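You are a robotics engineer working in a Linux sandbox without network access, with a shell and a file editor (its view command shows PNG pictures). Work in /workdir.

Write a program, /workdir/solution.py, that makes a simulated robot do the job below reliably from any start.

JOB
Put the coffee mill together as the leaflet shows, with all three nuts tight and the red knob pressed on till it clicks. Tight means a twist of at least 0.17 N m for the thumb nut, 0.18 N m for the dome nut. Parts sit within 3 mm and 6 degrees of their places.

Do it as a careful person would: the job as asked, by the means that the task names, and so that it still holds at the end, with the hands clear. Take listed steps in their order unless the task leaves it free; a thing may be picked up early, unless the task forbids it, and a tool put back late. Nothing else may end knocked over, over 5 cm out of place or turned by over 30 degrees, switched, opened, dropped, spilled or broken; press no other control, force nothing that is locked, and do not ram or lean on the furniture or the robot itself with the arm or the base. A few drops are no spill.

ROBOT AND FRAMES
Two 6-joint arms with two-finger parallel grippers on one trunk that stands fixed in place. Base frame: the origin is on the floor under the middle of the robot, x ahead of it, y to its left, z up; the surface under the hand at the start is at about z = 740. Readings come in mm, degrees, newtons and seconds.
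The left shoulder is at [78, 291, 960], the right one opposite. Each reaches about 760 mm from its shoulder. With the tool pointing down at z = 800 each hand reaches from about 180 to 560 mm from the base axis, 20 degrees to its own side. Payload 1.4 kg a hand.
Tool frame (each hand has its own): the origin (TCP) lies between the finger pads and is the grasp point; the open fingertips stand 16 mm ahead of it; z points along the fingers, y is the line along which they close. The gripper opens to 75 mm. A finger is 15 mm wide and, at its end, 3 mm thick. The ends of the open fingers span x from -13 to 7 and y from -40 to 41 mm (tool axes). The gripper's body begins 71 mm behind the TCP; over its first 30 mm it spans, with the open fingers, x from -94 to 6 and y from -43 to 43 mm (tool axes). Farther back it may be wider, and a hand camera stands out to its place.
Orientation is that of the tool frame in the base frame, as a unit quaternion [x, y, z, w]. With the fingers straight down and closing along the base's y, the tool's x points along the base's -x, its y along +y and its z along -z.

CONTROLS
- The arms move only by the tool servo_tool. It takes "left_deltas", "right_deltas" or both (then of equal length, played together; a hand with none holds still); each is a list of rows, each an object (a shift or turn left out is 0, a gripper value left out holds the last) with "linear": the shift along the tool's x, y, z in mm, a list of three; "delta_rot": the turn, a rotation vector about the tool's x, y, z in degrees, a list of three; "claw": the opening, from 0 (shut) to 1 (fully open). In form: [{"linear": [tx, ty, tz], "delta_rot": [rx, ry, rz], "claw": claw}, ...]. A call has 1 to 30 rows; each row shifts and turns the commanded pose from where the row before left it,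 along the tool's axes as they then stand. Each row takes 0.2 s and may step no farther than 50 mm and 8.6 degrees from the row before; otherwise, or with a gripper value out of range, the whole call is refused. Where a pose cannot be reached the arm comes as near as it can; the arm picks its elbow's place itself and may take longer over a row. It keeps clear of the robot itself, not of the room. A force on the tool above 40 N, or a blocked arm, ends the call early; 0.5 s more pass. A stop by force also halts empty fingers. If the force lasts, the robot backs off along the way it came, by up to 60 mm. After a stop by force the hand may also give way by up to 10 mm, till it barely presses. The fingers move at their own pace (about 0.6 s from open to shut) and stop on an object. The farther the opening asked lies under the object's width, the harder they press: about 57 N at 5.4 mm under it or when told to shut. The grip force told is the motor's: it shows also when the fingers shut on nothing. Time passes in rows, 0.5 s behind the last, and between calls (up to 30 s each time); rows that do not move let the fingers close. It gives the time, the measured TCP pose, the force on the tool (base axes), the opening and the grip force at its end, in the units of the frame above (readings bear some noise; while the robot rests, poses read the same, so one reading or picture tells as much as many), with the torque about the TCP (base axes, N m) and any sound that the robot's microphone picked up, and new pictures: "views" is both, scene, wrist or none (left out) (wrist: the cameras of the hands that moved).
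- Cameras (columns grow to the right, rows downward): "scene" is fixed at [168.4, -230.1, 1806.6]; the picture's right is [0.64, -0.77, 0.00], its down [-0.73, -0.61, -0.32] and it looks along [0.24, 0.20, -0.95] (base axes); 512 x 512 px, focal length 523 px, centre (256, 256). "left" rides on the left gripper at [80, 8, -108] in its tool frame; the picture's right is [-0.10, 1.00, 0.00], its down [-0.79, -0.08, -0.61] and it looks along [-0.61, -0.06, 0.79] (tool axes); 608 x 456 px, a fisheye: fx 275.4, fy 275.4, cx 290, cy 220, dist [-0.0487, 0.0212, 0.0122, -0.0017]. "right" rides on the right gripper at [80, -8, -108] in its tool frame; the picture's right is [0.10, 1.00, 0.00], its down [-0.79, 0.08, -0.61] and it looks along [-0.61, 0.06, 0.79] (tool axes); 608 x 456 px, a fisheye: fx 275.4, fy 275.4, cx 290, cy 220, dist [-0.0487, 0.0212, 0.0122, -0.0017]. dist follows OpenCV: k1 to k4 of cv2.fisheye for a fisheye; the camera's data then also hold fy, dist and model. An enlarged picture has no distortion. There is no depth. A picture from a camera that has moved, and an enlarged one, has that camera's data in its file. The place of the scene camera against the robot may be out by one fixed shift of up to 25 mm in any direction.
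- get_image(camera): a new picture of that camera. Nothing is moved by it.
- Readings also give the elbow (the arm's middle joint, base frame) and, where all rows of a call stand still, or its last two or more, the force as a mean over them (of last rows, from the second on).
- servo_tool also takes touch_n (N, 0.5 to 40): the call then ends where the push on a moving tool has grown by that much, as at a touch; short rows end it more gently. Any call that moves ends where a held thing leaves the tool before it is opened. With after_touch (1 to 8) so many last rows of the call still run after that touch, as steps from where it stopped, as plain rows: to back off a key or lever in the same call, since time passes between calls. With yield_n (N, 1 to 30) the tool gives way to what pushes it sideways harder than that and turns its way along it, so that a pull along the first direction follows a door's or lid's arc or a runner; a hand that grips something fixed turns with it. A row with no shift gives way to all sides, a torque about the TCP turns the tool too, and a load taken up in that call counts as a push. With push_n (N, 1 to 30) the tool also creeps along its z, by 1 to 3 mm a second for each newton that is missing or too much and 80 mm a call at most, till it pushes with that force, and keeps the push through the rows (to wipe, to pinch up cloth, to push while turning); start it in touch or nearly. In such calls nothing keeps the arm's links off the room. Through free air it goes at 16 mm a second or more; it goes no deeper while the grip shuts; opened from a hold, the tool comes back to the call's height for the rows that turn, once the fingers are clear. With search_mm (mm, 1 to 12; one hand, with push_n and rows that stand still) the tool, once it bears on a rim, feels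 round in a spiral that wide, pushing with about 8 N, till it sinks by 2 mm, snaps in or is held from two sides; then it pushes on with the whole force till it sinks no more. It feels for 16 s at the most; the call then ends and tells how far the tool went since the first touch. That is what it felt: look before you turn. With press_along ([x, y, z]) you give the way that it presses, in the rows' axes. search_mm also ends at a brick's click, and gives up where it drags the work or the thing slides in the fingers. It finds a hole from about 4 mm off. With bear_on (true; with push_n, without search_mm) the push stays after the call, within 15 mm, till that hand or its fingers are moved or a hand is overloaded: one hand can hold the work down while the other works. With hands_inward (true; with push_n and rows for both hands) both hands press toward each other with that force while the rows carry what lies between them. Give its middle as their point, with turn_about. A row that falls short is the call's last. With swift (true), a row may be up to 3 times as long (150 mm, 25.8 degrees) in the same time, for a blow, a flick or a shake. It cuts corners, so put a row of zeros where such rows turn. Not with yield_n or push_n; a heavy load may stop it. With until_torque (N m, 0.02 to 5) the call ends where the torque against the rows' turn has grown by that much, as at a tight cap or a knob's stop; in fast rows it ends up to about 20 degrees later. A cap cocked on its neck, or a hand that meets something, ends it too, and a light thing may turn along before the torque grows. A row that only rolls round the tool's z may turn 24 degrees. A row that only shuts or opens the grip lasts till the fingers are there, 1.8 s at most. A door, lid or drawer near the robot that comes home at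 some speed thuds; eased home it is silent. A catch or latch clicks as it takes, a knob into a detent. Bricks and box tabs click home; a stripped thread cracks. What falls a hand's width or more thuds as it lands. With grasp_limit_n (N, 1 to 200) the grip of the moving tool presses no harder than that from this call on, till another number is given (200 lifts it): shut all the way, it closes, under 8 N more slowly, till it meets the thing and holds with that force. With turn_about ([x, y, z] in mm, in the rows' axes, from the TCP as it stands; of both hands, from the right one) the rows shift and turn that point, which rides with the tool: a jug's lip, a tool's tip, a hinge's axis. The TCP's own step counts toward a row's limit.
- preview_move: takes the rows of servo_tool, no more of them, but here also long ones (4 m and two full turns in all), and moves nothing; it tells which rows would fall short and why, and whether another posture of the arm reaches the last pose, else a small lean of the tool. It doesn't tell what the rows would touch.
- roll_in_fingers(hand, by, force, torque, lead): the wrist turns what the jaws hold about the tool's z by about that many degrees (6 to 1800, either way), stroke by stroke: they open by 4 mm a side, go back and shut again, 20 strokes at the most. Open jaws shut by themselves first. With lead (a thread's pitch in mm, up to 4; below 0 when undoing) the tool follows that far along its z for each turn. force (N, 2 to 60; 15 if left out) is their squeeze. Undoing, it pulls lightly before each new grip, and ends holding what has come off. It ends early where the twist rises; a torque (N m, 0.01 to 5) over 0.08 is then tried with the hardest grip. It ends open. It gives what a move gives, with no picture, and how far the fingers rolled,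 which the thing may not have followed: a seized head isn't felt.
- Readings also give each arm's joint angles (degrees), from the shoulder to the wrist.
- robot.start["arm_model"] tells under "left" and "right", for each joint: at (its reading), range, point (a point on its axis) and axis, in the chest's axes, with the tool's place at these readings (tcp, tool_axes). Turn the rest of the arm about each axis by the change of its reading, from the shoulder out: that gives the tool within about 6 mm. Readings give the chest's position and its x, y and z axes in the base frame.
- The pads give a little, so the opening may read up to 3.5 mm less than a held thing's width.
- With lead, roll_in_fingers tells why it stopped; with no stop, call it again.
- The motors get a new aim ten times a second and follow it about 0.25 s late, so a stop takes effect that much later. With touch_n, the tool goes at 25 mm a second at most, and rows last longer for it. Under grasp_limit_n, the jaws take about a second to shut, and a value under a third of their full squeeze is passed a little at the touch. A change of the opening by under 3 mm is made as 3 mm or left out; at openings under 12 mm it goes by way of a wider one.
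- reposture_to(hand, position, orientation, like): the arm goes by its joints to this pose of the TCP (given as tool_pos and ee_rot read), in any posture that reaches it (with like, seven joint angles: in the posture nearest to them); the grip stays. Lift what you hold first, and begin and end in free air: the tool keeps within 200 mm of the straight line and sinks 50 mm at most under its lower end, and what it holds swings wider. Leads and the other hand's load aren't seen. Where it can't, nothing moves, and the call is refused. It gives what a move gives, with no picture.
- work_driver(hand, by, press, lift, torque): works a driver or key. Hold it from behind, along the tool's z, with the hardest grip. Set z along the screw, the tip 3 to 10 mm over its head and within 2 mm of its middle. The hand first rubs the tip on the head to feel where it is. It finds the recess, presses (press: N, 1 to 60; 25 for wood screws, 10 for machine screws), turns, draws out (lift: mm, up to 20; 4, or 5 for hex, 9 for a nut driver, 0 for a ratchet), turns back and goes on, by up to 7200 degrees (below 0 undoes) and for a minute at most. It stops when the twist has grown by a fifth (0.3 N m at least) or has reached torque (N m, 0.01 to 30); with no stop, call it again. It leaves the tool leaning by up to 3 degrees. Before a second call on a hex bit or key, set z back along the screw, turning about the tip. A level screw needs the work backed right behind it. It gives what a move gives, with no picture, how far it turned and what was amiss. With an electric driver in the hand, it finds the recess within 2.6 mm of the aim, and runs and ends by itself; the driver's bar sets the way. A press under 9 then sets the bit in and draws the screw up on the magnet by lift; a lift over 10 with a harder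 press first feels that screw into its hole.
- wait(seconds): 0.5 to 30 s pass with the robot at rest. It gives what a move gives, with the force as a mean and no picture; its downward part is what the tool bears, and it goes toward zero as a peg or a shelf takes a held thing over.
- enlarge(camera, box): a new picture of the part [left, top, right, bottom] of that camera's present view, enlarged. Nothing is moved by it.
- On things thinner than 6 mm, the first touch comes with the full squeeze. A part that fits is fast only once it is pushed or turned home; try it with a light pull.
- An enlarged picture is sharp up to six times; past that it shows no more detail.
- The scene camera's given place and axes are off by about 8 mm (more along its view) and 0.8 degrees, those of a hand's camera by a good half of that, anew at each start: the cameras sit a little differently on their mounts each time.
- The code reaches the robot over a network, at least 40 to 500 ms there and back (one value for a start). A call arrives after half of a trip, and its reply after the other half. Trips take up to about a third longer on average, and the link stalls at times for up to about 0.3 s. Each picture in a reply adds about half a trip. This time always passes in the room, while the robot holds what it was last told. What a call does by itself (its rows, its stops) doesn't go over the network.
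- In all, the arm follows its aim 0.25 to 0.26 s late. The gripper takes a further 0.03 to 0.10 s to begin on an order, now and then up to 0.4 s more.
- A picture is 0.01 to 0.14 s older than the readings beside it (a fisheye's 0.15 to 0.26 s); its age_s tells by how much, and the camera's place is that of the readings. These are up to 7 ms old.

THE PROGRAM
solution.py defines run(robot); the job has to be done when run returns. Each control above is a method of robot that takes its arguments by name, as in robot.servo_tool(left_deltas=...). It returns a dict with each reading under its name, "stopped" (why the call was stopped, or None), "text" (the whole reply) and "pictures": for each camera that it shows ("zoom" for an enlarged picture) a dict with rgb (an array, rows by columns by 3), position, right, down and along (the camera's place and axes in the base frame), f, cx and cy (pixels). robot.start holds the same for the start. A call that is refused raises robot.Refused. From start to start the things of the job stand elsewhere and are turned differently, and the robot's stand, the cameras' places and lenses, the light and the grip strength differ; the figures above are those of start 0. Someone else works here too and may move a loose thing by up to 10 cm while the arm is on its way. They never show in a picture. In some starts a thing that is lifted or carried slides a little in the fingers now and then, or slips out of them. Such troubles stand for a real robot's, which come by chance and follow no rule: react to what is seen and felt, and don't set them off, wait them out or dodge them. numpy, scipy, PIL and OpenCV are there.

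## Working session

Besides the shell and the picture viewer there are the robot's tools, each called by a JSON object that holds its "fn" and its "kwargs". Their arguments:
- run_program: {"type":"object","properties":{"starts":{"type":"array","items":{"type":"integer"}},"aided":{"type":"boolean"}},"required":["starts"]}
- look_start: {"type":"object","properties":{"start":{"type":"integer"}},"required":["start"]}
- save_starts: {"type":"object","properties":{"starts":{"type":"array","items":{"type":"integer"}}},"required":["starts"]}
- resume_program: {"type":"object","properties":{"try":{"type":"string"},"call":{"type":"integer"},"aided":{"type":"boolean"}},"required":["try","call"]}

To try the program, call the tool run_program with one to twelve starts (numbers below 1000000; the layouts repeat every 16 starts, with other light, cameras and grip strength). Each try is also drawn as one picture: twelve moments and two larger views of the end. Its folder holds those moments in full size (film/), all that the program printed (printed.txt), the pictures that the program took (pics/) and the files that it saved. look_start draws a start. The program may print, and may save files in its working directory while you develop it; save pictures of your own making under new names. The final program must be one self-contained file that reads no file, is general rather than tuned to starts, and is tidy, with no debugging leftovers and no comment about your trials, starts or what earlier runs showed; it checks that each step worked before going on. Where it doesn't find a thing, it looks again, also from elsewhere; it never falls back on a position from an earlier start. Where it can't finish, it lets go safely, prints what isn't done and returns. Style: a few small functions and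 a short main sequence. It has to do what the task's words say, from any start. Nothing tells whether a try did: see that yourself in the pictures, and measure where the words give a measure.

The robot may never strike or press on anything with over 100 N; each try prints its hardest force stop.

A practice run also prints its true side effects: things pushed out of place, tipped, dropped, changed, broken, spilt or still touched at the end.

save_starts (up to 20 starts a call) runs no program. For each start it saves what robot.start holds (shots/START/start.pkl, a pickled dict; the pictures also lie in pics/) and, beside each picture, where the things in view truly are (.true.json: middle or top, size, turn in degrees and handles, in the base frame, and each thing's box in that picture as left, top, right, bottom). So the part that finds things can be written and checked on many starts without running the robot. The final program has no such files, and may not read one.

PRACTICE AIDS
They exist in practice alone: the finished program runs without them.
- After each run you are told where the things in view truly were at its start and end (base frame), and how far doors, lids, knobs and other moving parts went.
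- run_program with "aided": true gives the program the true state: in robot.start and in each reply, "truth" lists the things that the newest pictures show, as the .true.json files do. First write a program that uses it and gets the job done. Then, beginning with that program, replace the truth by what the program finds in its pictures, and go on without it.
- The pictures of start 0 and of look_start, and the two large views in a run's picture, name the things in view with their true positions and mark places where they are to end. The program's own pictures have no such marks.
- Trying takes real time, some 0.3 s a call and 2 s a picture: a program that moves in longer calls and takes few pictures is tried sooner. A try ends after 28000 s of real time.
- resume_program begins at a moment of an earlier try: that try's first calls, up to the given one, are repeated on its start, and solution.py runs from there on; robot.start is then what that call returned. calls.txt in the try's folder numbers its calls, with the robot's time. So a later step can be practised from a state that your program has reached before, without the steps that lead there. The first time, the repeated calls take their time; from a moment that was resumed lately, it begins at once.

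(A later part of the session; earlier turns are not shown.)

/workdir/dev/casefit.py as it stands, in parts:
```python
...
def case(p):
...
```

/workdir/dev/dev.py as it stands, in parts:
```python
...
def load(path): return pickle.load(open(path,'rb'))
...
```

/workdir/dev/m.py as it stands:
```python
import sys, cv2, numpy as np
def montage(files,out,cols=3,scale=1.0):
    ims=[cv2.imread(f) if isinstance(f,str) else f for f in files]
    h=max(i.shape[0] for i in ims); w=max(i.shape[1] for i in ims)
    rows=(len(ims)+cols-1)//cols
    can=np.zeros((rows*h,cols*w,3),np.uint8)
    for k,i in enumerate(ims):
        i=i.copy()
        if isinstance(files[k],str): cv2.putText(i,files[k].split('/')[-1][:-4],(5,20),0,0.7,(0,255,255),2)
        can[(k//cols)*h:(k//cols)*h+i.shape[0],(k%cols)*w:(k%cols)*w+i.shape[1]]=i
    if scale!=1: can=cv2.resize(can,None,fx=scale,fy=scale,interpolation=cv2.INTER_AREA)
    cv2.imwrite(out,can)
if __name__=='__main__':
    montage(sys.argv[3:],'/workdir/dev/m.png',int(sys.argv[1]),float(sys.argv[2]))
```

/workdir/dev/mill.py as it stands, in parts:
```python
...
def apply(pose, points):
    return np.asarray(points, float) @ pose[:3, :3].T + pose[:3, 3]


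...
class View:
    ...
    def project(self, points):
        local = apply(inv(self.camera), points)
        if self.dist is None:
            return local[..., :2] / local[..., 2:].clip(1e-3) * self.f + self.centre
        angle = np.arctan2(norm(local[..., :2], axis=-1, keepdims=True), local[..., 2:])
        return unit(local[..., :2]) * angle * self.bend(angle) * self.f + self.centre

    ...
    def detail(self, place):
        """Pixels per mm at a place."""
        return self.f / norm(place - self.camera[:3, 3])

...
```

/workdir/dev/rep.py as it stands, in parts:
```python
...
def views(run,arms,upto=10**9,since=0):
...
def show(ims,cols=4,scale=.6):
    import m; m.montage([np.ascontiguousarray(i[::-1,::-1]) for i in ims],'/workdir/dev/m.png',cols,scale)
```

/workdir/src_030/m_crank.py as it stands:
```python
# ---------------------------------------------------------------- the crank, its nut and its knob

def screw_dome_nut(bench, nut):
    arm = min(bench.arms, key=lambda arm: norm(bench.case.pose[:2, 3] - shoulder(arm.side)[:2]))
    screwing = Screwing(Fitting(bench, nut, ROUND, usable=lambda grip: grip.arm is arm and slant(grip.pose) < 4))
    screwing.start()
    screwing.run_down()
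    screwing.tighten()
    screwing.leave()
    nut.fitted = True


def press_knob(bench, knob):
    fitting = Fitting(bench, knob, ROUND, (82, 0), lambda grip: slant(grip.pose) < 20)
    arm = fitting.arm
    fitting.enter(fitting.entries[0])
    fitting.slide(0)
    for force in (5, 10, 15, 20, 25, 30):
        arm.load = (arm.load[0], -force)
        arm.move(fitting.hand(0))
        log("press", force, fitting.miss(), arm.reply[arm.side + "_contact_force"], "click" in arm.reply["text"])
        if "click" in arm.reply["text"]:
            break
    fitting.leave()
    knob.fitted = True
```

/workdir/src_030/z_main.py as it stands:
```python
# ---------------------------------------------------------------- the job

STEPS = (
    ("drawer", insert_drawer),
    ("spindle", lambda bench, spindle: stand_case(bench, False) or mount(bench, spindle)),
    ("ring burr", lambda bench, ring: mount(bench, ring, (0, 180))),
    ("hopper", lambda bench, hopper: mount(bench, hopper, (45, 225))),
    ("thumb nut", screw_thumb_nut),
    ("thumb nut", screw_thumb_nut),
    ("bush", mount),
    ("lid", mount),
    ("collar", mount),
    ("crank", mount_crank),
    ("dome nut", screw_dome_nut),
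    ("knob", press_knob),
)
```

```bash
cd /workdir; cat src/k_screwing.py src/l_case.py
```

```text
# ---------------------------------------------------------------- screwing

STUDS = ((48, 48), (-48, -48))
PITCHES = {"thumb nut": 0.8, "dome nut": 1.0}
TIGHT = 0.28  # the twist to be read, with the wrist's own friction in it


def stroke(side, case, stud):
    """By how many degrees an upright hand can turn a thumb nut, between the hopper and its wrist's limit."""
    out = apply(case, (*stud, 0))[:2] - shoulder(side)[:2]
    aside = abs(wrap(heading(case[:2, :2] @ stud) - heading(out)))
    return min(120, 173 - aside) * (230 < norm(out) < 440)


def threaded(nut):
    """Tells whether a nut was last seen on its thread."""
    return nut.mounted() and nut.seat.miss()[2] < nut.seat.entries[0] - 2.5


class Screwing:
    """Turns a nut with an upright hand, stroke by stroke."""

    def __init__(self, bench, nut, arm, place):
        """Brings the nut over its thread, or the fingers round it if it is on that."""
        def usable(grip):
            return grip.arm is arm and slant(grip.pose) < 4

        self.bench, self.nut, self.arm, self.width, self.fitting = bench, nut, arm, GRIPS[nut.kind][0][2], None
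        if threaded(nut):
            nut.put(nut.seat.pose(nut.seat.miss()[2]), bench.case)
            pairs = rated(bench, nut, nut.pose, filter(usable, grips(bench, nut, nut.pose)))
            if not pairs:
                raise Failed(f"no grip serves for the {nut.kind}")
            approach(bench, nut, pairs[0][1])
            self.grip = pairs[0][1].pose
        else:
            self.fitting = Fitting(bench, nut, ROUND, place, usable)
            self.grip = inv(nut.local)
        self.seat, self.height, self.angle, self.ends = nut.seat, max(0, nut.seat.miss()[2]), 0, []

    def hand(self, angle, height):
        return self.seat.pose(height, yaw=angle) @ self.grip

    def end(self, way):
        """How far the hand can turn one way."""
        skin, angle = gripper(self.width + 10).skin, self.angle
        while abs(angle) < 250:
            hand = self.hand(angle + way, 0)
            if leeway(self.arm.solve(hand)) < 6 or self.bench.room(apply(hand, skin[skin[:, 2] < 5]), [self.nut]) < 6.5:
                break
            angle += way
        return angle

    def turn_to(self, angle, height, pace=15, **options):
        angles = np.linspace(self.angle, angle, int(abs(angle - self.angle) / pace) + 2)[1:]
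        self.angle = angle
        self.arm.follow([self.arm.solve(self.hand(a, height)) for a in angles], swift=pace > 8, **options)

    def turn_back(self):
        self.turn_to(self.ends[0], self.height, 20, width=self.width + 10)

    def see_nut(self):
        """Measures how high the nut stands over its seat."""
        view = self.arm.look(self.nut.middle(), 75)
        see_mill(self.bench, view)
        others = self.bench.solids([self.nut])
        pose, found, _ = max((fit([view], self.nut.shape, self.seat.pose(height), within((0.3, 0.3, 3), 0.3), 1, others)
                              for height in np.arange(0, self.height + 3, 1.5)), key=lambda result: result[1])
        log("nut", self.nut, view, pose, found, others, untwist(inv(self.seat.pose()) @ pose))
        if found < 0.45:
            raise Lost(self.nut, "is not on its thread")
        self.nut.put(pose, self.bench.case)
        self.height = max(0, self.seat.miss()[2])

    def start(self):
        """Presses the nut on and turns it till the thread has it."""
        entry = self.seat.entries[0]
        for _ in range(3):
            self.turn_to(self.ends[0], entry + 4)
            self.seat.local, self.ends, self.angle = self.seat.local @ turn(z=self.angle), self.ends - self.angle, 0
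            self.fitting.aim(entry + 3, 0.6)
            self.grip = inv(self.nut.local)
            self.arm.move(self.hand(0, entry - 7))
            log("pressed", self.seat.miss())
            self.turn_to(self.ends[1], entry - 8, 7)
            self.height = self.seat.miss()[2]
            log("started", self.seat.miss())
            if self.height < entry - 2.5:
                return self.nut.put(self.seat.pose(self.height), self.bench.case)
            self.arm.move(self.hand(self.angle, entry + 4))
        raise Failed(f"the {self.nut.kind} does not take")

    def run_down(self):
        """Turns the nut with a light grip till it is down."""
        per_stroke = PITCHES[self.nut.kind] * (self.ends[0] - self.ends[1]) / 360
        for _ in range(int(3 / per_stroke) + 3):
            self.turn_back()
            self.arm.resync()
            self.see_nut()
            if self.height < 0.5:
                return
            for count in range(int(np.clip(self.height / per_stroke, 1, 4))):
                if count:
                    self.turn_back()
                self.turn_to(self.ends[1], self.height, width=self.width - 2.5)
                self.height = max(0, self.height - per_stroke)
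                log("stroke", self.arm.reply[self.arm.side + "_ft_torque"][2], self.arm.width, self.arm.way(self.hand(self.angle, self.height), (0, 0, 0), 1))

    def tighten(self):
        """Turns the nut slowly with a firm grip till it resists enough."""
        for _ in range(10):
            self.arm.settle(self.hand(self.angle, self.height), 1)
            self.arm.jaws(0)
            while self.angle > self.ends[1] + 10:
                self.turn_to(max(self.angle - 25, self.ends[1]), self.height, 5)
                log("firm", self.arm.reply[self.arm.side + "_ft_torque"][2])
                if self.arm.reply[self.arm.side + "_ft_torque"][2] > TIGHT:
                    return
            self.turn_back()
        raise Failed(f"the {self.nut.kind} does not get tight")

    def finish(self):
        """Screws the nut down tight and leaves it."""
        see_mill(self.bench, self.arm.look(self.nut.middle(), 80))
        self.ends = np.array([self.end(5), self.end(-5)])
        log("ends", self.ends)
        if self.ends[0] - self.ends[1] < 20:
            raise Failed(f"there is no room to turn the {self.nut.kind}")
        if self.fitting:
            self.start()
        self.run_down()
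        self.tighten()
        self.arm.relax()
        self.arm.jaws(self.width + 10)
        self.see_nut()
        self.arm.move(above(self.arm.pose, 30))
        if self.height > 1.5:
            raise Failed(f"the {self.nut.kind} is not down")


def screw_thumb_nut(bench, nut):
    taken = [other.local[:2, 3] for other in bench.named("thumb nut") if other.fitted]
    stud = min((stud for stud in STUDS if all(norm(place - stud) > 9 for place in taken)),
               key=lambda stud: norm(apply(bench.case.pose, (*stud, 0)) - nut.middle()))
    arm = max(bench.arms, key=lambda arm: stroke(arm.side, bench.case.pose, stud))
    Screwing(bench, nut, arm, stud).finish()
# ---------------------------------------------------------------- the case and its drawer

DRAWER_HOME = shift(0, -62, 12)


def awkwardness(case):
    """How hard it is for upright hands to turn the three nuts when the case stands so; at 9 they can't."""
    reach = min(norm(case[:2, 3] - shoulder(side)[:2]) for side in SIDES)
    strokes = [max(stroke(side, case, stud) for side in SIDES) for stud in STUDS]
    if not 260 < reach < 375 or min(strokes) < 50:
        return 9
    return sum(100 / stroke for stroke in strokes) - 1.6 + max(0, reach - 355) / 40 + abs(case[1, 3]) / 400


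def pushes(bench):
    """The ways of setting the shut fingers against the drawer's pull."""
    for yaw, tilt, lean_out in product(range(0, 360, 30), (0, 16, 32, 48), (12, 24)):
        hand = about((0, 0, 21), (lean_out, 0, 0)) @ pinching((0, 0, 21), yaw, tilt)
        skin = apply(hand, gripper(0).skin)
        for arm in bench.arms:
            yield Grip(arm, shift(y=-26.7 - skin[skin[:, 2] < 33, 1].max()) @ hand, -SPARE)


def drawer_fits(bench, case):
    """Tells whether the hands can slide the drawer in when the case stands so."""
    trial, drawer = Bench(bench.arms, case), Thing("drawer", case @ DRAWER_HOME)
    trial.things += [thing for thing in bench.things if thing.kind not in SHAPES]
    out = case[:3, :3] @ (0, -1, 0)
    return (min(thing.gap(drawer.skin() + 125 * out) for thing in trial.things[1:]) > 12
            and any(grip.ease(trial, frame(out * DRAWER_LEFT_OUT) @ drawer.pose, 80 * out + (0, 0, 30), ()) > 0.6
                    for grip in grips(trial, drawer, drawer.pose, (0, 16, 32)) if grip.pose[1, 3] < 10)
            and any(push.ease(trial, drawer.pose, 65 * out + (0, 0, 20), ()) > 0.5 for push in pushes(trial)))


def zone(start, goal, lane):
    """The corners of the ground that the case needs on its way, and the drawer before it."""
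    corners = [apply(between(start, goal, share), list(product((-70, 70), (-70, 70), [0]))) for share in np.linspace(0, 1, 13)]
    return corners + [apply(goal, list(product((-44, 44), (-200, -70), [0])))] * lane


def stand_for(bench, lane):
    """The best pose for the case, with a lane for the drawer or handy for the nuts, and what is in the way."""
    now, options = on_mat(*bench.case.pose[:2, 3], heading(bench.case.pose[:3, 0])), []
    for dx, dy, by in product(range(-300, 141, 20), range(-160, 161, 20), range(-180, 180, 12)):
        case = shift(dx, dy) @ now @ turn(z=by)
        effort = (np.hypot(dx, dy) / 250 + abs(by) / 150 + (by / 130) ** 2 + 1) * any((dx, dy, by))
        later = min(awkwardness(case), 1.8 + norm(case[:2, 3] - (300, 0)) / 250 if lane else 9)
        if bench.trunk.pose[0, 3] + 265 < case[0, 3] < 600 and later < 9:
            options.append((effort + later, case, any((dx, dy, by))))
    things = [thing for thing in bench.things if thing.carrier is None and thing not in (bench.case, bench.trunk)]
    costs = [{"spindle": 2.5, "drawer": 1.5}.get(thing.kind, 1) if thing.kind in KIT else 99 for thing in things]
    marks = np.array([footprint([thing.skin()], 16) for thing in things] + [~bench.inside(-5)])
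    marks[:, footprint([bench.case.skin()], 3)] = False
    lane_marks = marks & np.array([thing.kind != "drawer" for thing in things] + [True])[:, None, None]
    best = (50, None, [])
    for effort, case, moves in sorted(options, key=lambda option: option[0]):
        if effort < best[0]:
            blocking = marks[:, footprint(zone(now, case, False))].any(1) | lane_marks[:, footprint(zone(case, case, lane))].any(1)
            cost = effort + np.dot(costs + [99], blocking)
            if cost < best[0] and (not lane or drawer_fits(bench, case)):
                best = (cost, case if moves else None, [thing for thing, blocks in zip(things, blocking) if blocks])
    if best[0] == 50:
        raise Failed("there is no good place for the case")
    return best[1:]


def skim(bench, goal):
    """Carries the case toward a pose, just over the mat, as far as one grip serves."""
    case = bench.case
    pairs = rated(bench, case, case.pose, grips(bench, case, case.pose, TILTS[:6]))
    for share in (1, 0.7, 0.5, 0.3):
        stop = between(level(case.pose), goal, share)
        halfway = between(level(case.pose), goal, share / 2)
        plan = choose(bench, case, [pair for pair in pairs if pair[1].ease(bench, halfway, hover(case), [case]) > 0], [stop], hover(case))
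        if plan:
            break
    else:
        raise Failed("no grip serves for the case")
    grip, arm = plan[0], plan[0].arm
    log("skim", arm.side, share, slant(grip.pose), grip.pose[:3, 3], stop[:2, 3], heading(stop[:3, 0]))
    take(bench, case, grip)
    start = level(case.pose)
    steps = int(norm(untwist(inv(start) @ stop) / (10, 10, 10, 4, 4, 4))) + 1
    arm.move(above(start @ inv(case.local), 14))
    arm.follow([arm.solve(above(between(start, stop, k / steps) @ inv(case.local), 14)) for k in range(1, steps + 1)])
    log("skimmed", untwist(inv(stop) @ case.pose))
    arm.move(above(stop @ inv(case.local), 2))
    arm.load = NO_LOAD
    arm.move(stop @ inv(case.local))
    log("lowered", untwist(inv(stop) @ case.pose))
    let_go(arm, case, hover(case))
    see_mill(bench, arm.look(case.middle(), 140))


def find_case(bench):
    """Looks for the case where it was, and then all round there."""
    case = bench.case
    view, now = bench.watch(case.middle(), 170, [case, *bench.carried(case)]), on_mat(*case.pose[:2, 3], heading(case.pose[:3, 0]))
    case.put(now)
    pose, found, _ = see_case(view, now, bench.solids([case]))
    if found < 0.6:
        view = view.arm.look()
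        guesses = [shift(x, y) @ now @ turn(z=yaw) for x, y, yaw in product((-70, 0, 70), (-70, 0, 70), range(-40, 41, 8))]
        case.put(seek(view, CASE, guesses, 45, within(15, 3), tries=8, slack=3)[0])
        view = bench.watch(case.middle(), 170, [case, *bench.carried(case)])
        pose, found, _ = see_case(view, case.pose, bench.solids([case]))
    log("case", case, view, pose, found, [])
    case.put(now if found < 0.5 else pose)
    if found < 0.5:
        raise Failed("the case was not found")


def stand_case(bench, lane):
    """Clears the ground that is needed and moves the case, till it stands well."""
    for _ in range(5):
        goal, blocking = stand_for(bench, lane)
        stand = bench.case.pose if goal is None else goal
        log("stand", stand[:2, 3], heading(stand[:3, 0]), goal is None, [thing.kind for thing in blocking])
        later = stand if awkwardness(stand) < 1.8 else on_mat(300, 0, heading(stand[:3, 0]))
        bench.reserved = footprint(zone(level(bench.case.pose), stand, lane) + zone(stand, later, False), 20)
        for part in sorted(blocking, key=lambda part: -norm(part.middle() - bench.case.middle())):
            carry(bench, part, shifting(bench, part, part.middle()))
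        if goal is None:
            return
        skim(bench, goal)
    raise Failed("the case does not come to stand well")


def push_home(bench, drawer):
    """Pushes the drawer in by its pull, with the shut fingers."""
    home = bench.case.pose @ DRAWER_HOME
    out = 9 - (inv(home) @ drawer.pose)[1, 3]
    push = max(pushes(bench), key=lambda push: push.ease(bench, home, -out * home[:3, 1], [drawer])
               * (1.2 if norm(push.arm.pose[:3, 3] - home[:3, 3]) < 200 else 1))
    arm = push.arm

    def hand(out, up=0):
        return bench.case.pose @ DRAWER_HOME @ shift(0, -out, up) @ push.pose

    log("push", arm.side, slant(push.pose), heading(push.pose[:3, 1]) - 90)
    arm.jaws(0)
    bench.travel(arm, hand(out, 25))
    see_mill(bench, arm.look(bench.case.middle(), 140))
    arm.move(hand(out), 1.5)
    arm.follow(arm.straight(hand(-8), step=6))
    log("pushed", untwist(inv(hand(0)) @ arm.pose), arm.reply[arm.side + "_contact_force"])
    arm.move(hand(12))
    drawer.put(bench.case.pose @ DRAWER_HOME, bench.case)
    bench.travel(arm, raised(arm, arm.joints, 100))


def shut_drawer(bench, drawer):
    """Looks at the drawer in the case, and pushes it till it is home."""
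    drawer.seat.local = DRAWER_HOME
    for _ in range(5):
        drawer.seat.watch(70)
        if drawer.seat.miss()[2] < 1.8:
            return
        push_home(bench, drawer)
    raise Failed("the drawer does not go home")


def insert_drawer(bench, drawer):
    if drawer.carrier is None or drawer.seat.miss()[2] > 90:
        stand_case(bench, True)
        fitting = Fitting(bench, drawer, [0], (0, -62))
        fitting.enter(fitting.seat.entries[0], 16)
        fitting.look()
        fitting.slide(DRAWER_LEFT_OUT)
        let_go(fitting.arm, drawer, (0, 0, 30), bench.case)
    shut_drawer(bench, drawer)
```

```bash
cd /workdir; cat src/m_crank.py src/z_main.py; cat dev/dev.py; cat solution.py; cat dev/build.py dev/l.sh dev/v.sh
```

```text
# ---------------------------------------------------------------- the crank, its nut and its knob

SWEEP = Shape().turned((32, 190), (112, 258), (130, 298), (130, 420), outline=False)


def see_square(bench, spindle):
    """Finds how the spindle's square end is turned."""
    view = bench.watch(apply(spindle.pose, (0, 0, 80)), 45, bench.carried(bench.case))
    see_mill(bench, view)
    see_base(bench, view, spindle)
    others = bench.solids([spindle]) + spindle.solids()
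    pose, found, _ = max((fit([view], SQUARE, spindle.pose @ turn(z=yaw), within(0.3, (0.1, 0.1, 1)), 0.3, others)
                          for yaw in range(0, 90, 3)), key=lambda result: result[1])
    log("square", Thing("square", spindle.pose, SQUARE), view, pose, found, others)
    spindle.put(spindle.pose @ turn(z=heading((inv(spindle.pose) @ pose)[:3, 0])), bench.case)


def mount_crank(bench, crank):
    """Sets the crank on the spindle's tip, and tries it a little turned either way till it takes the square."""
    if seated(crank):
        return
    if crank.carrier is None:
        see_square(bench, bench.named("spindle")[0])
    fitting = Fitting(bench, crank, range(0, 360, 90), usable=lambda grip: grip.width > 20 and slant(grip.pose) < 35)
    fitting.enter(fitting.seat.entries[0])
    first = fitting.seat.local
    for yaw in (0, 5, -5, 10, -10, 15, -15, 22, -22):
        fitting.arm.move(fitting.hand(13))
        fitting.seat.local = first @ turn(z=yaw)
        fitting.arm.move(fitting.hand(13), 1.5)
        if fitting.lower(-2, 2.5, (0.8,)):
            break
    else:
        raise Failed("the crank does not take the square")
    fitting.leave()
    if not seated(crank):
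        raise Failed("the crank is not on its seat")


def crank_at(bench, angle):
    """The crank's pose when it points so far from the case's x."""
    crank = bench.named("crank")[0]
    return crank.pose @ turn(z=angle - heading(crank.local[:3, 0]))


def see_crank(bench):
    """Looks where the crank points, from the case's x."""
    crank = bench.named("crank")[0]
    view = bench.watch(apply(crank.pose, (20, 0, -20)), 120, bench.carried(bench.case))
    see_mill(bench, view)
    see_base(bench, view, crank)
    return heading(crank.local[:3, 0])


def forks(bench, arms, yaws, tilts):
    """The ways of putting two fingers round the crank's end, or round the knob on it."""
    height, width = (27, 28) if bench.carried(bench.named("crank")[0]) else (1, 20)
    return [Grip(arm, pinching((82, 0, height + tilt / 30), yaw, tilt), width) for arm, yaw, tilt in product(arms, yaws, tilts)]


def fork(bench, grip):
    """Puts two fingers round the crank's end, with a little play."""
    arm, crank = grip.arm, bench.named("crank")[0]
    arm.jaws(grip.opening + 8)
    bench.travel(arm, above(crank.pose @ grip.pose, 40))
    arm.resync()
    view = arm.look(apply(crank.pose, (40, 0, -20)), 120)
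    see_mill(bench, view)
    see_base(bench, view, crank)
    arm.move(above(crank.pose @ grip.pose, 40), 3)
    arm.move(crank.pose @ grip.pose, 1.5)
    arm.jaws(grip.width + 2)


def unfork(arm):
    arm.busy = False
    arm.jaws(arm.width + SPARE + 6)
    arm.move(above(arm.pose, 40))


def turn_crank(bench, wanted, tolerance):
    """Leads the crank round till it points the wanted way."""
    crank = bench.named("crank")[0]
    turning = [crank, *bench.carried(crank)]
    for _ in range(6):
        angle = see_crank(bench)
        by = wrap(wanted - angle)
        log("crank", angle, by)
        if abs(by) < tolerance:
            return
        options = [(share * min(grip.ease(bench, crank_at(bench, angle + by * part), hover(crank), turning)
                                for part in (0, share / 2, share)) ** 0.3, share, grip)
                   for share in (1, 0.6, 0.3) for grip in forks(bench, bench.arms, (0, 30, -30, 180, 150, 210), (0, 20, 40))]
        worth, share, grip = max(options, key=lambda option: option[0])
        if worth == 0:
            raise Failed("no hand gets to the crank")
        fork(bench, grip)
        angles = np.linspace(angle, angle + by * share, int(abs(by * share) / 5) + 2)[1:]
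        grip.arm.follow([grip.arm.solve(crank_at(bench, angle) @ grip.pose) for angle in angles])
        grip.arm.settle(crank_at(bench, angles[-1]) @ grip.pose, 0.8)
        crank.put(crank_at(bench, angles[-1]), bench.case)
        unfork(grip.arm)
    raise Failed("the crank does not point the right way")


def steadying(bench, arm):
    """Where the crank should point for this hand to hold it, clear of the one that turns the nut, and the grip."""
    crank, now, options = bench.named("crank")[0], see_crank(bench), []
    sweep = Thing("sweep", bench.case.pose, SWEEP)
    for by, grip in product(range(-180, 180, 12), forks(bench, [arm], (180, 160, 200, 140, 220), (60, 70, 80))):
        pose = crank_at(bench, now + by)
        ease = grip.ease(bench, pose, hover(crank), [crank]) / (1 - slant(grip.pose) / 100)
        if ease > 0:
            room = min(sweep.gap(apply(above(pose @ grip.pose, up), gripper(grip.opening).skin)) for up in (0, 20))
            options.append((ease + min(room, 10) / 30 - abs(by) / 1000 - 0.2 * (by != 0), now + by, grip))
    if not options:
        raise Failed("no hand gets to the crank")
    log("steadying", max(options, key=lambda option: option[0])[:2], now)
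    return max(options, key=lambda option: option[0])[1:]


def screw_dome_nut(bench, nut):
    """One hand holds the crank while the other turns the nut."""
    arm = min(bench.arms, key=lambda arm: norm(bench.case.pose[:2, 3] - shoulder(arm.side)[:2]))
    angle, grip = steadying(bench, bench.other(arm))
    if abs(wrap(angle - heading(bench.named("crank")[0].local[:3, 0]))) > 5:
        turn_crank(bench, angle, 5)
    screwing = Screwing(bench, nut, arm, (0, 0))
    arm.busy = True
    fork(bench, grip)
    arm.busy, grip.arm.busy = False, True
    screwing.finish()
    bench.park(arm)
    unfork(grip.arm)


def press_knob(bench, knob):
    """Presses the knob onto the crank's pin, harder and harder, till it clicks."""
    turn_crank(bench, 0, 3)
    fitting = Fitting(bench, knob, ROUND, (82, 0), lambda grip: slant(grip.pose) < 20)
    arm, clicked = fitting.arm, False
    fitting.enter(fitting.seat.entries[0])
    fitting.slide(3)
    for force in range(5, 36, 5):
        arm.load = (arm.load[0], -force)
        arm.move(fitting.hand(0))
        log("press", force, fitting.seat.miss(), arm.reply[arm.side + "_contact_force"], arm.reply["text"][-200:].split("\n")[-1])
        clicked = "click" in arm.reply["text"]
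        if clicked or fitting.height() < -8:
            break
    fitting.leave()
    if not (clicked and seated(knob)):
        raise Failed("the knob did not click home")
# ---------------------------------------------------------------- the job

def withdraw(bench, arm):
    """Takes a hand back from its work, with the part that it still holds."""
    arm.busy = False
    arm.resync()
    for thing in bench.carried(arm):
        if thing is bench.case or arm.width < 3:
            thing.put(thing.pose)
            thing.astray, arm.load = True, NO_LOAD
    if not bench.carried(arm):
        arm.jaws(min(OPEN, arm.width + SPARE))
    if arm.haven is not None:
        haven, arm.haven = arm.haven, None
        arm.shunned.append(arm.bound_for)
        arm.move(haven)


def free_hands(bench):
    for arm in bench.arms:
        withdraw(bench, arm)
    for part in [part for arm in bench.arms for part in bench.carried(arm)]:
        carry(bench, part, shifting(bench, part, part.middle()))


def on_mill(part):
    """Looks whether a part that was on its way to its seat has come to rest there."""
    try:
        part.seat.watch(part.seat.clear)
    except Lost:
        return False
    part.astray = False
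    return True


def recover(bench):
    """After a mishap: frees the hands, and finds the case and whatever has gone astray."""
    free_hands(bench)
    find_case(bench)
    for part in [thing for thing in bench.things if thing.astray and thing.kind in KIT]:
        if part.seat is None or not on_mill(part):
            bench.things.remove(part)
            bench.last_seen = part.middle()
    if missing(bench) - {"block"}:
        survey(bench, bench.last_seen)


def next_part(bench, kind):
    """The part of a kind that is to be fitted next: one that is on the mill already, or else the nearest."""
    parts = [part for part in bench.named(kind) if not part.fitted]
    if not parts:
        raise Failed(f"the {kind} was not found")
    return min(parts, key=lambda part: part.pose[0, 3] * (part.carrier is None))


def persist(bench, work):
    """Does a piece of work, putting things in order and trying again after a mishap."""
    for attempt in range(7):
        try:
            if attempt:
                recover(bench)
            return work()
        except Failed as mishap:
            print("mishap:", mishap)
            log("mishap", mishap)
    raise Failed("it went wrong too often")


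def assemble(bench, kind, step):
    part = next_part(bench, kind)
    step(bench, part)
    part.fitted = True


def mount_spindle(bench, spindle):
    if spindle.carrier is None:
        stand_case(bench, False)
        shut_drawer(bench, bench.named("drawer")[0])
    mount(bench, spindle)


def last_touches(bench):
    turn_crank(bench, 0, 1.2)
    shut_drawer(bench, bench.named("drawer")[0])


STEPS = (
    ("drawer", insert_drawer),
    ("spindle", mount_spindle),
    ("ring burr", lambda bench, ring: mount(bench, ring, (0, 180))),
    ("hopper", lambda bench, hopper: mount(bench, hopper, (45, 225))),
    ("thumb nut", screw_thumb_nut),
    ("thumb nut", screw_thumb_nut),
    ("bush", mount),
    ("lid", mount),
    ("collar", mount),
    ("crank", mount_crank),
    ("dome nut", screw_dome_nut),
    ("knob", press_knob),
)
"""development harness: counts calls, logs views, saves states"""
import sys,os,pickle,time,subprocess
os.environ['OMP_NUM_THREADS']=os.environ['OPENBLAS_NUM_THREADS']='1'
sys.path.insert(0,'/workdir/dev')
if 'runs' not in os.getcwd(): subprocess.run([sys.executable,'/workdir/dev/build.py'])
import mill
from mill import *
cv2.setNumThreads(1)
np.set_printoptions(precision=2,suppress=True,linewidth=220)
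class Proxy:
    def __init__(s,robot): s.robot=robot; s.start=robot.start; s.n=0; s.Refused=robot.Refused; s.truth={}; s.see(robot.start)
    def see(s,r):
        for t in r.get('truth') or []: s.truth.setdefault(t['name'],{})[0 if t['name']!='thumb nut' else tuple(t['centre'])]=t
    def __getattr__(s,k):
        if k.startswith('__') or k=='robot': raise AttributeError(k)
        def f(**kw):
            r=getattr(s.robot,k)(**kw); s.n+=1; s.see(r); s.last=r; return r
        return f
    def __getstate__(s): return dict(n=s.n,truth=s.truth,start=None)
    def __setstate__(s,d): s.__dict__.update(d)
def _vstate(s):
    d=dict(s.__dict__); d['rgb']=cv2.imencode('.png',d['rgb'])[1]; d.pop('vivid'); d['grains']={}; d['copies']={}; return d
def _vset(s,d):
    View.__init__(s,dict(rgb=cv2.imdecode(d.pop('rgb'),1),f=0,cx=0,cy=0),None); s.__dict__.update(d)
View.__getstate__=_vstate; View.__setstate__=_vset
def save(name,obj): pickle.dump(obj,open(name+'.pkl','wb'))
def load(path): return pickle.load(open(path,'rb'))
def draw(v,shape,T,others=(),im=None):
    if im is None: im=(255*(v.rgb[:,:,::-1]/255.)**.7).astype(np.uint8).copy()
    P,u,n=v.edges(shape,T,others)
    if len(u):
        e,w=v.match(u,n,2)
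        for p,ee,ww in zip(u,e,w): cv2.circle(im,tuple((p*16).astype(int)),12,(0,255,0) if abs(ee)<1.5 and ww>.3 else(255,0,255),-1,cv2.LINE_AA,4)
    return im
def plain(v): return (255*(v.rgb[::-1,::-1,::-1]/255.)**.7).astype(np.uint8).copy()
NAMES={'case':'mill case','drawer':'grounds drawer','spindle':'burr spindle','ring burr':'ring burr','hopper':'copper hopper','bush':'bearing bush','lid':'hopper lid','collar':'notched collar','crank':'mill crank','thumb nut':'thumb nut','dome nut':'dome nut','knob':'crank knob'}
def true_pose(name,t): return on_mat(*t['centre'][:2],t['yaw'])@shift(*{'drawer':(0,-39),'crank':(-41,0)}.get(name,(0,0)))
def _tstate(s):
    d=dict(s.__dict__)
    if s.kind in SHAPES: d['shape']=None
    return d
def _tset(s,d):
    s.__dict__.update(dict(seat=None,astray=False)|d)
    if s.shape is None: s.shape=SHAPES[s.kind]
Thing.__getstate__=_tstate; Thing.__setstate__=_tset
ROBOT=[None]; COUNT=[0]
def _log(tag,*a):
    n=ROBOT[0].n if ROBOT[0] else 0
    if tag=='joints':
        r=a[0].reply; sd=a[0].side
        if ROBOT[0]: open('joints.txt','a').write(' '.join('%.3f'%x for x in [n,r.get('clock',0),SIDES[sd],*a[0].joints,*a[0].order,*r[sd+'_contact_force'],*r[sd+'_ft_torque'],a[0].width])+'\n')
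    elif len(a)>1 and isinstance(a[1],View):
        part,v,T,found,others=a[:5]; COUNT[0]+=1
        d=untwist(inv(part.pose@frame(part.shape.middle()))@T@frame(part.shape.middle()))
        print(f'[{n}] {tag} {part.kind} #{COUNT[0]} found {found:.2f} moved {np.round(d,1)} at {np.round(T[:3,3],1)} lean {lean(T):.1f}',*a[5:])
        if ROBOT[0]:
            os.makedirs('v',exist_ok=True); cv2.imwrite(f'v/{COUNT[0]:03d}.jpg',draw(v,part.shape,T,others)[::-1,::-1])
    else: print(f'[{n}] {tag}',*[np.round(x,2) if isinstance(x,(float,np.ndarray)) else x for x in a])
mill.log=log=_log
def begin(robot,state=None):
    """returns proxy and bench; state: path of a checkpoint"""
    robot=Proxy(robot); ROBOT[0]=robot; sys.stdout=open('log.txt','a',buffering=1)
    if state is None: return robot,None
    robot.n,b=load('/workdir/runs/'+state+'.pkl')
    for a in b.arms: a.robot=robot; a.__dict__.update(dict(haven=None,bound_for=None,shunned=[])|a.__dict__); a.reply=robot.start
    b.__dict__.setdefault('last_seen',b.case.middle())
    for t in b.named('trunk'): t.shape=TRUNK
    return robot,b
def mark(name,b): save(name,(ROBOT[0].n,b)); print('== checkpoint',name,ROBOT[0].n)
def peek(name,arm,place=None,radius=0):
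    v=arm.look(place,radius); os.makedirs('v',exist_ok=True); cv2.imwrite(f'v/{name}.jpg',plain(v)); return v
def _astate(s):
    d=dict(s.__dict__); d['reply']=None; d['lens']={k:(v if k!='rgb' else np.zeros((456,608,3),np.uint8)[:456]) for k,v in d['lens'].items()}; return d
Arm.__getstate__=_astate
import traceback
def attempt(f,*a,**k):
    try: f(*a,**k); return True
    except Exception as e: print('!!',traceback.format_exc()); say('!!',ROBOT[0].n,repr(e)); return False
def brief(r,side): return {k:v for k,v in r.items() if k not in('text','pictures','truth') and not k.startswith(('chest','left' if side=='right' else 'right')) and 'elbow' not in k}
START=int(os.getcwd().split('start')[-1]) if 'start' in os.getcwd() else -1
def say(*a): print(*a); print(*a,file=sys.__stdout__)
import sys; sys.path.insert(0,'/workdir/dev')
from dev import *
_see=Screwing.see_nut
def see_nut(s):
    _see(s)
    if s.nut.kind=='dome nut':
        v=s.arm.look(s.nut.middle(),130); c=s.bench.named('crank')[0]; see_base(s.bench,v,c); log('crank yaw',heading(c.local[:3,0]))
Screwing.see_nut=see_nut
def go(b):
    assemble(b,'dome nut',screw_dome_nut); mark('10',b)
    turn_crank(b,0,1.2); mark('turned',b)
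    assemble(b,'knob',press_knob); mark('11',b)
    turn_crank(b,0,1.2)
    for a in b.arms: b.park(a)
def run(robot):
    robot,b=begin(robot,'030_start1/9')
    attempt(go,b)
import glob,sys,re
src='\n\n'.join(open(f).read().rstrip('\n')+'\n' for f in sorted(glob.glob('/workdir/src/*.py')))
open('/workdir/dev/mill.py','w').write(src+'\n\ndef log(*a): pass\n')
if len(sys.argv)>1: open('/workdir/solution.py','w').write(re.sub(r'(?m)^ *log\(.*\n','',src))
#!/bin/bash
# l.sh RUN from to: compact log
awk -v a=$2 -v b=$3 '{ if (match($0,/^\[[0-9]+\]/)) n=substr($0,2,RLENGTH-2)+0; if (n>=a && n<=b) print }' /workdir/runs/$1/log.txt | grep -v -E "route|^  File|^    |Traceback|^$" | sed -E 's/\[ +/[/g; s/ +/ /g; s/ \]/]/g; s/\. / /g; s/\.\]/]/g; s/found //; s/moved /d/' | cut -c1-${W:-150}
#!/bin/bash
# v.sh COLS SCALE [run dir] [names...]: montage of logged overlays
d=${3:-$(ls -d /workdir/runs/* | tail -1)}; [ -d "$d" ] || d=$(ls -d /workdir/runs/$3* | tail -1)
c=$1; s=$2; shift; shift; shift
if [ $# -gt 0 ]; then f=""; for n in "$@"; do f="$f $(ls $d/v/$n.jpg)"; done; else f=$(ls $d/v/*.jpg); fi
python /workdir/dev/m.py $c $s $f
```

```bash
cd /workdir/dev; W=190 ./l.sh 032_start1 362 2000; ls ../runs/032_start1 ../runs/032_start1/v
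```

```text
[364] refit mill #1 0.84 d[1.3 0.4 -0.7 -0.1 -0.2 -0.2] at [292.2 62.1 739.5] lean 0.1
[364] base crank #2 0.66 d[0 -0 0 0 -0 0.1] at [292.3 62.4 910.7] lean 2.1
[364] steadying (np.float64(0.8857742337138119), np.float64(-9.64466022060001)) -57.64
[366] refit mill #3 0.84 d[-0.1 -0.2 -0.2 -0.1 -0.1 0.1] at [291.9 62.1 739.2] lean 0.3
[366] base crank #4 0.65 d[0.1 -0.1 -0 0.1 -0 0] at [292.3 62.7 910.4] lean 2.0
[366] crank -57.62 47.97
[371] refit mill #5 0.85 d[-1.1 0.5 0.7 0.3 -0 0.2] at [292.6 63.2 740] lean 0.1
[371] base crank #6 0.73 d[0 0.9 -0.2 -0 0.2 1.3] at [292.1 63.8 911.1] lean 2.4
[383] refit mill #7 0.88 d[-1 -0.3 -0.2 0 0.5 -0] at [292 64.8 739.7] lean 0.4
[383] base crank #8 0.59 d[0.1 0.5 -0.1 -0.1 0.2 0.6] at [291.8 63.8 911] lean 2.2
[383] crank -9.05 -0.59
[383] fetch dome nut left 0.0
[387] locate dome nut #9 0.85 d[0.5 1 -0.3 -0 0 0.1] at [355.4 -76.1 738.2] lean 0.2
[390] locate dome nut #10 0.78 d[-1.9 -1.7 0.2 -0 0 0] at [353.5 -77.9 738.5] lean 0.2
[396] shut dome nut 24.8 [-0 -0.47 -0.4 0.29 -0.52 -0.51]
[398] slipped dome nut #11 0.57 d[0.7 -1.2 -11.2 0.5 -24.3 10.2] at [354.9 -75 735] lean 23.4
[398] refit dome nut #12 0.79 d[-0.1 -0.2 1.5 0.1 -0.7 0] at [350.6 -74.6 747.1] lean 1.1
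[400] refit mill #13 0.85 d[1.7 -1.7 -0.2 0.1 -0.3 -0.1] at [290.9 62.6 739.5] lean 0.2
[400] base spindle #14 0.00 d[-0 -0 -0 -0 0 0] at [290.9 62.2 818.4] lean 0.6
[400] refit dome nut #15 0.90 d[-0.5 -0.2 0.8 0 -0.4 0] at [291.3 61.4 940.5] lean 0.4
[400] miss [0.98 1.32 17.48 -0.22 0.2 0.11]
[408] refit mill #16 0.86 d[-1.1 1.7 0.6 -0 -0.1 0.3] at [292.4 63.7 740.2] lean 0.2
[408] base crank #17 0.44 d[0 -0.2 -0 -0 0.1 -0.3] at [291.6 63.9 911.4] lean 2.4
[418] refit mill #18 0.86 d[-0.1 -0.2 -0.6 -0.1 0 -0.1] at [292.1 63.8 739.5] lean 0.1
[418] ends [135 -100]
[420] refit mill #19 0.84 d[0.9 -0.8 -0.8 0.3 0.4 -0.4] at [291.8 63.3 738.7] lean 0.6
[420] base spindle #20 0.00 d[0 -0 -0 0 0 0] at [291.5 62.5 817.6] lean 1.0
[420] refit dome nut #21 0.87 d[-0.1 0.2 0.1 0.1 -0.3 -0] at [291 63.5 934.3] lean 0.8
[420] miss [2.32 -0.4 12.1 0.07 0.13 -0.43]
[422] refit mill #22 0.83 d[0.4 -0.1 0.9 -0.2 -0.1 -0] at [291.5 62.8 739.6] lean 0.4
[422] base spindle #23 0.00 d[-0 -0 0 0 -0 0] at [291.4 62.1 818.4] lean 0.7
[422] refit dome nut #24 0.85 d[-0 0 0.1 0.1 -0.2 -0] at [290.1 61.9 933.7] lean 0.3
[422] miss [0.48 0.2 10.67 0.45 0.26 0.07]
[423] pressed [0.04 -1.59 9.78 -0.67 0.57 0.11]
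[425] started [1.14 -2.1 7.22 -0.9 1.14 125.45]
[430] refit mill #25 0.78 d[-0.2 0.3 -0.2 0.1 -0.1 -0] at [291.9 62.9 739.4] lean 0.4
[430] base spindle #26 0.00 d[-0 -0 0 0 0 0] at [291.7 62.3 818.3] lean 0.8
[430] refit dome nut #27 0.80 d[-2.1 -0 0.7 -0.1 -0.4 0] at [289.5 59.6 935.4] lean 1.4
[430] miss [-2.16 -0.24 12.56 -0.32 -0.44 -1.07]
[434] refit mill #28 0.81 d[0 0.1 -0.1 0.1 -0 0.2] at [292.1 62.9 739.3] lean 0.5
[434] base spindle #29 0.00 d[-0 -0 0 0 -0 -0] at [291.7 62.3 818.1] lean 0.9
[434] refit dome nut #30 0.81 d[-0.3 0.1 0.5 0 -0.1 -0] at [289.8 61.4 934.5] lean 1.9
[434] miss [-0.32 0.08 11.8 -0.24 -1.07 -2.73]
[435] pressed [-4.29 -2.37 11 -1.4 1.13 -0.57]
[437] started [0.44 -5.95 11.16 -1.74 2.77 125.37]
[441] refit mill #31 0.81 d[0.1 0.4 0.2 0.2 -0.1 0] at [292.8 62.8 739.5] lean 0.7
[441] base spindle #32 0.00 d[-0 0 0 -0 0 0] at [292.1 62.3 818.3] lean 1.1
[441] slipped dome nut #33 0.79 d[-3.4 0.3 2.8 0 -25.3 10.1] at [290 62 938.5] lean 25.9
[441] refit dome nut #34 0.78 d[-0.1 0 0.2 0 -0 -0] at [290.4 61.3 935] lean 1.1
[441] miss [-0.33 -0.73 12.08 0.09 0 -1.41]
[442] pressed [-1.61 -2.03 11.39 -1.1 0.72 -0.51]
[444] started [1.87 -4.04 9.25 -1.46 1.55 125.36]
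mill.Failed: the dome nut does not take
!! 445 Failed('the dome nut does not take')
../runs/032_start1:
calls.txt
film
film.png
joints.txt
log.txt
pics
printed.txt
solution.py
v

../runs/032_start1/v:
001.jpg
002.jpg
003.jpg
004.jpg
005.jpg
006.jpg
007.jpg
008.jpg
009.jpg
010.jpg
011.jpg
012.jpg
013.jpg
014.jpg
015.jpg
016.jpg
017.jpg
018.jpg
019.jpg
020.jpg
021.jpg
022.jpg
023.jpg
024.jpg
025.jpg
026.jpg
027.jpg
028.jpg
029.jpg
030.jpg
031.jpg
032.jpg
033.jpg
034.jpg
```

```bash
cd /workdir/dev; ./v.sh 3 0.8 032_start1 019 021 024 027 030 034; cat rep.py; ls ../start0 ../start0/pics
```

```text
"""rebuilds the views of a run from its pictures"""
from dev import *
import glob,json
def picture(f):
    d=json.load(open(f[:-4]+'.json')); d['rgb']=cv2.imread(f)[:,:,::-1].copy(); return d
def views(run,arms,upto=10**9,since=0):
    run='/workdir/runs/'+run
    calls=[int(l.split()[0]) for l in open(run+'/calls.txt') if l.split()[-1] in('get_image','enlarge')]
    pics=sorted([f for f in glob.glob(run+'/pics/*.png') if not os.path.basename(f).startswith('000')],key=lambda f:int(os.path.basename(f).split('_')[0]))
    J=np.loadtxt(run+'/joints.txt',ndmin=2); calls=calls[len(calls)-len(pics):] if len(calls)>len(pics) else calls
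    out={}; k=0
    for n,f in zip(calls,pics):
        if n>upto: break
        while k<len(J) and J[k,0]<n:
            a=arms[int(J[k,2]<0)]; a.track(J[k,3:9]); a.width=J[k,21]; k+=1
        if n<since: continue
        p=picture(f); a=min(arms,key=lambda a:norm(apply(forward(a.side,a.joints),a.mount[:3,3])-p['position']))
        v=View(p,a.camera(),hand_shape(round(a.width)).placed(a.pose)); v.arm,v.joints,v.flank=a,a.joints,a.flank; out[n]=v
    return out
def show(ims,cols=4,scale=.6):
    import m; m.montage([np.ascontiguousarray(i[::-1,::-1]) for i in ims],'/workdir/dev/m.png',cols,scale)
../start0:
pics

../start0/pics:
000_left.json
000_left.png
000_right.json
000_right.png
000_scene.json
000_scene.png
```

View /workdir/dev/m.png

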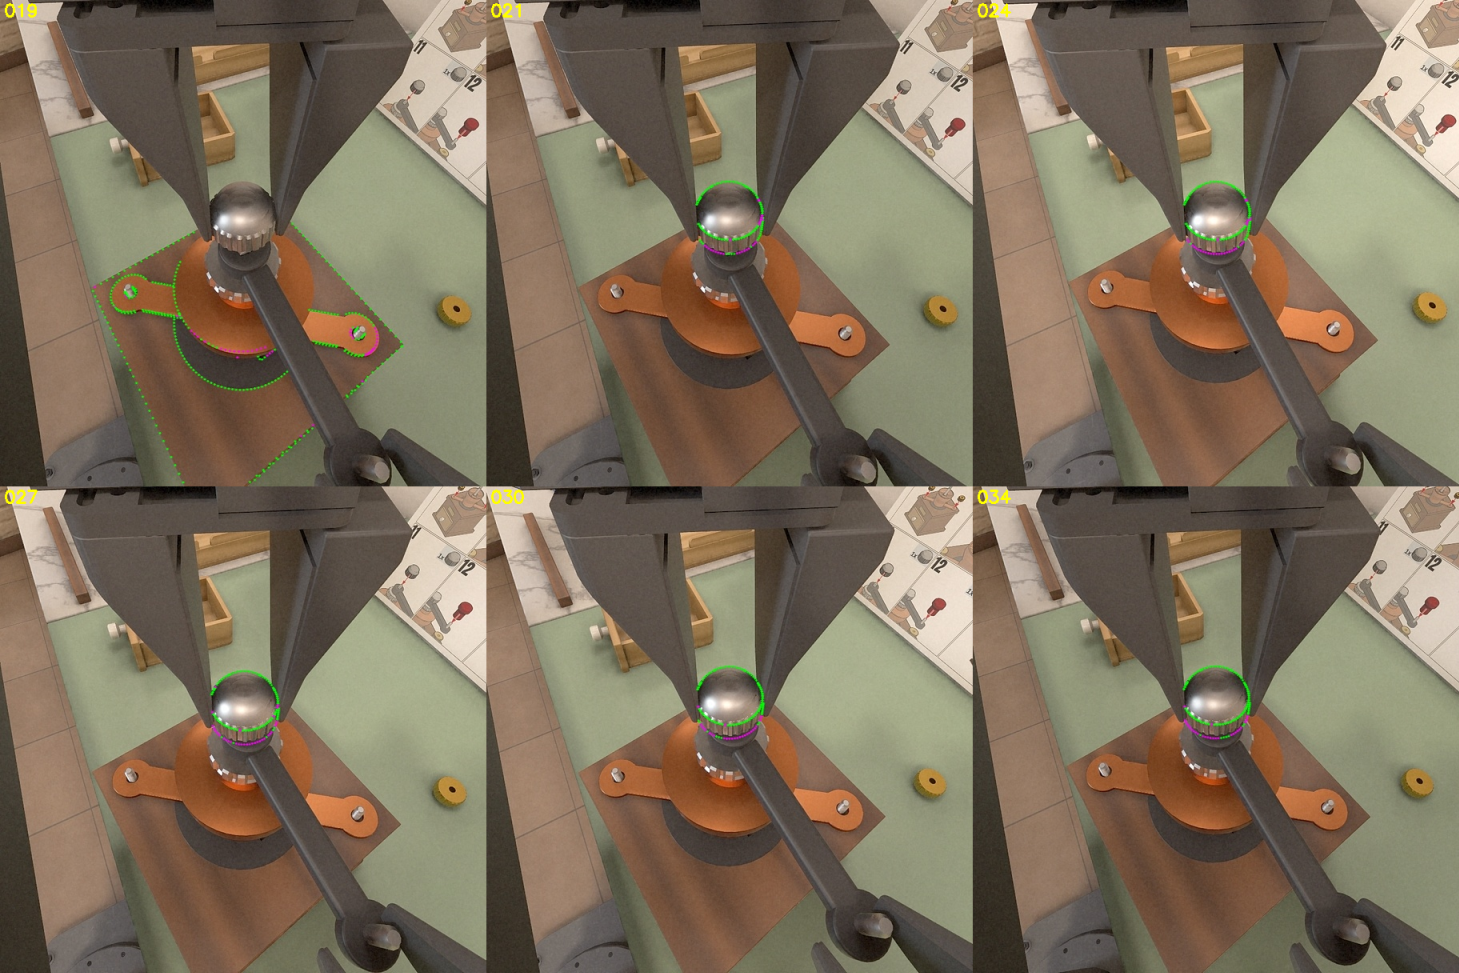

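View /workdir/dev/leaf.png

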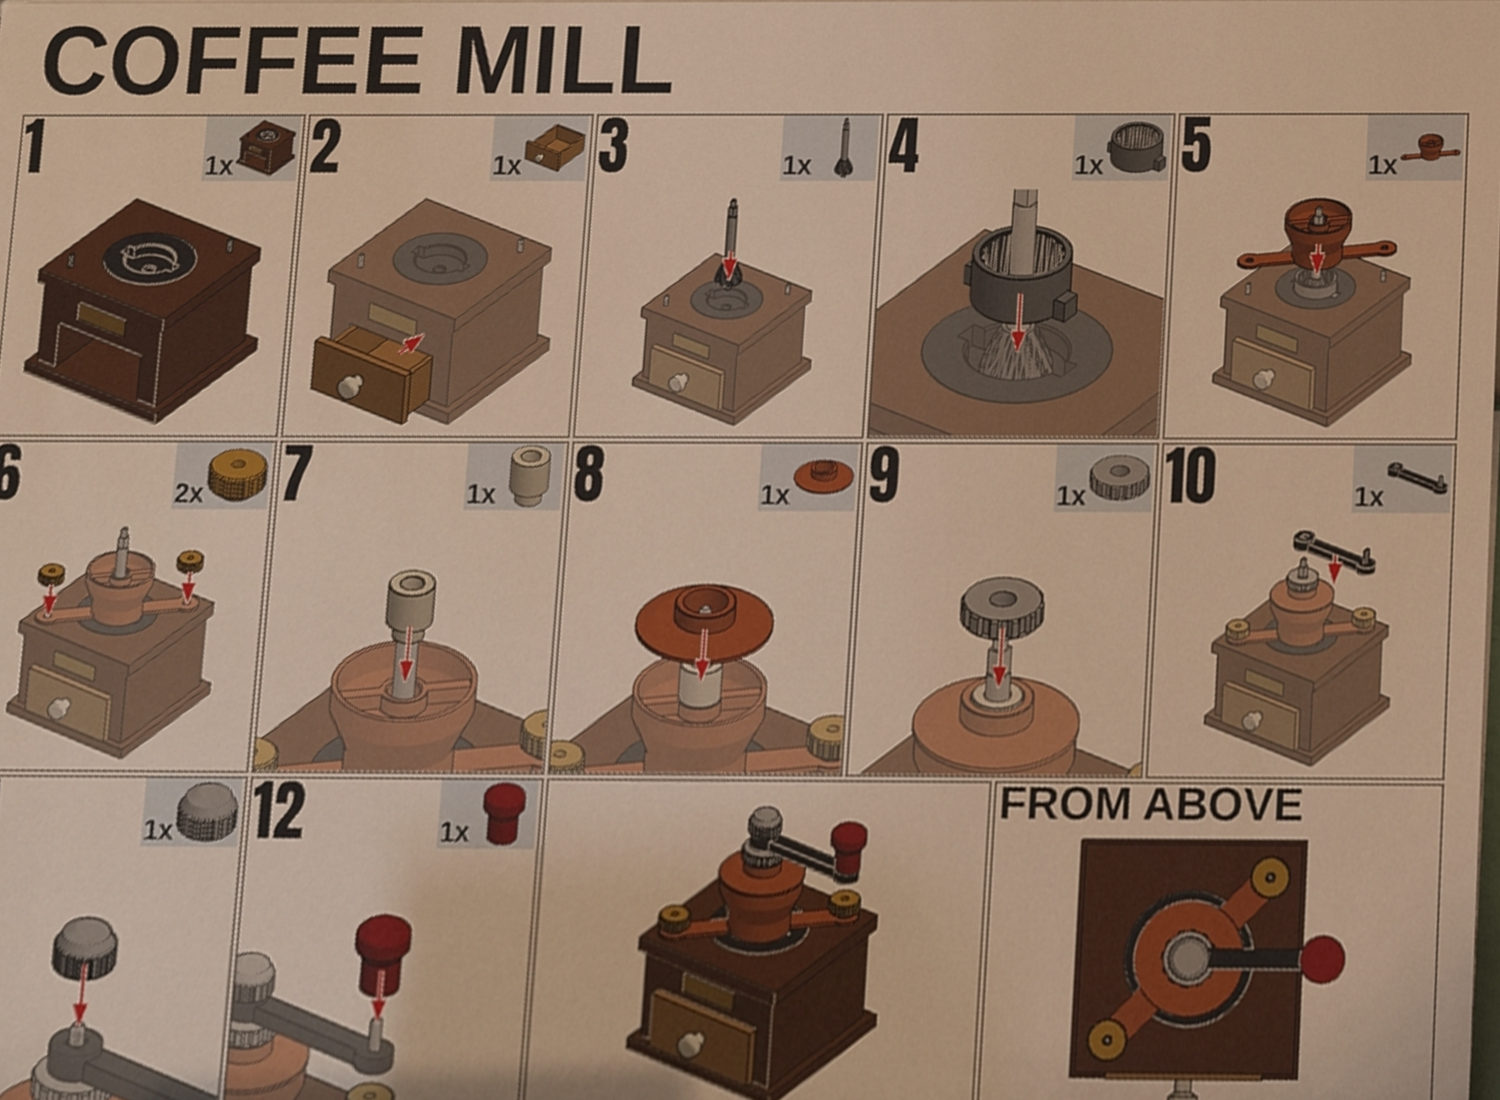

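```bash
cd /workdir/dev; cat > t.py <<'E'
from rep import *
n,b=load('/workdir/runs/030_start1/9.pkl')
V=views('032_start1',b.arms,since=363)
print(list(V))
ims=[]
for k in (366,383,400,420,422,430):
    v=V[k]; c=apply(b.case.pose,(0,0,190)); u=v.project(c); r=int(26*v.detail(c))
    im=(255*(v.rgb[:,:,::-1]/255.)**.7).astype(np.uint8)
    M=np.array([[250/r,0,250-u[0]*250/r],[0,250/r,250-u[1]*250/r]])
    ims.append(cv2.warpAffine(im,M,(500,500),flags=cv2.INTER_CUBIC))
show(ims,3,1)
E
python t.py
```

```text
[364, 366, 371, 383, 387, 390, 398, 400, 408, 418, 420, 422, 430, 434, 441]
```

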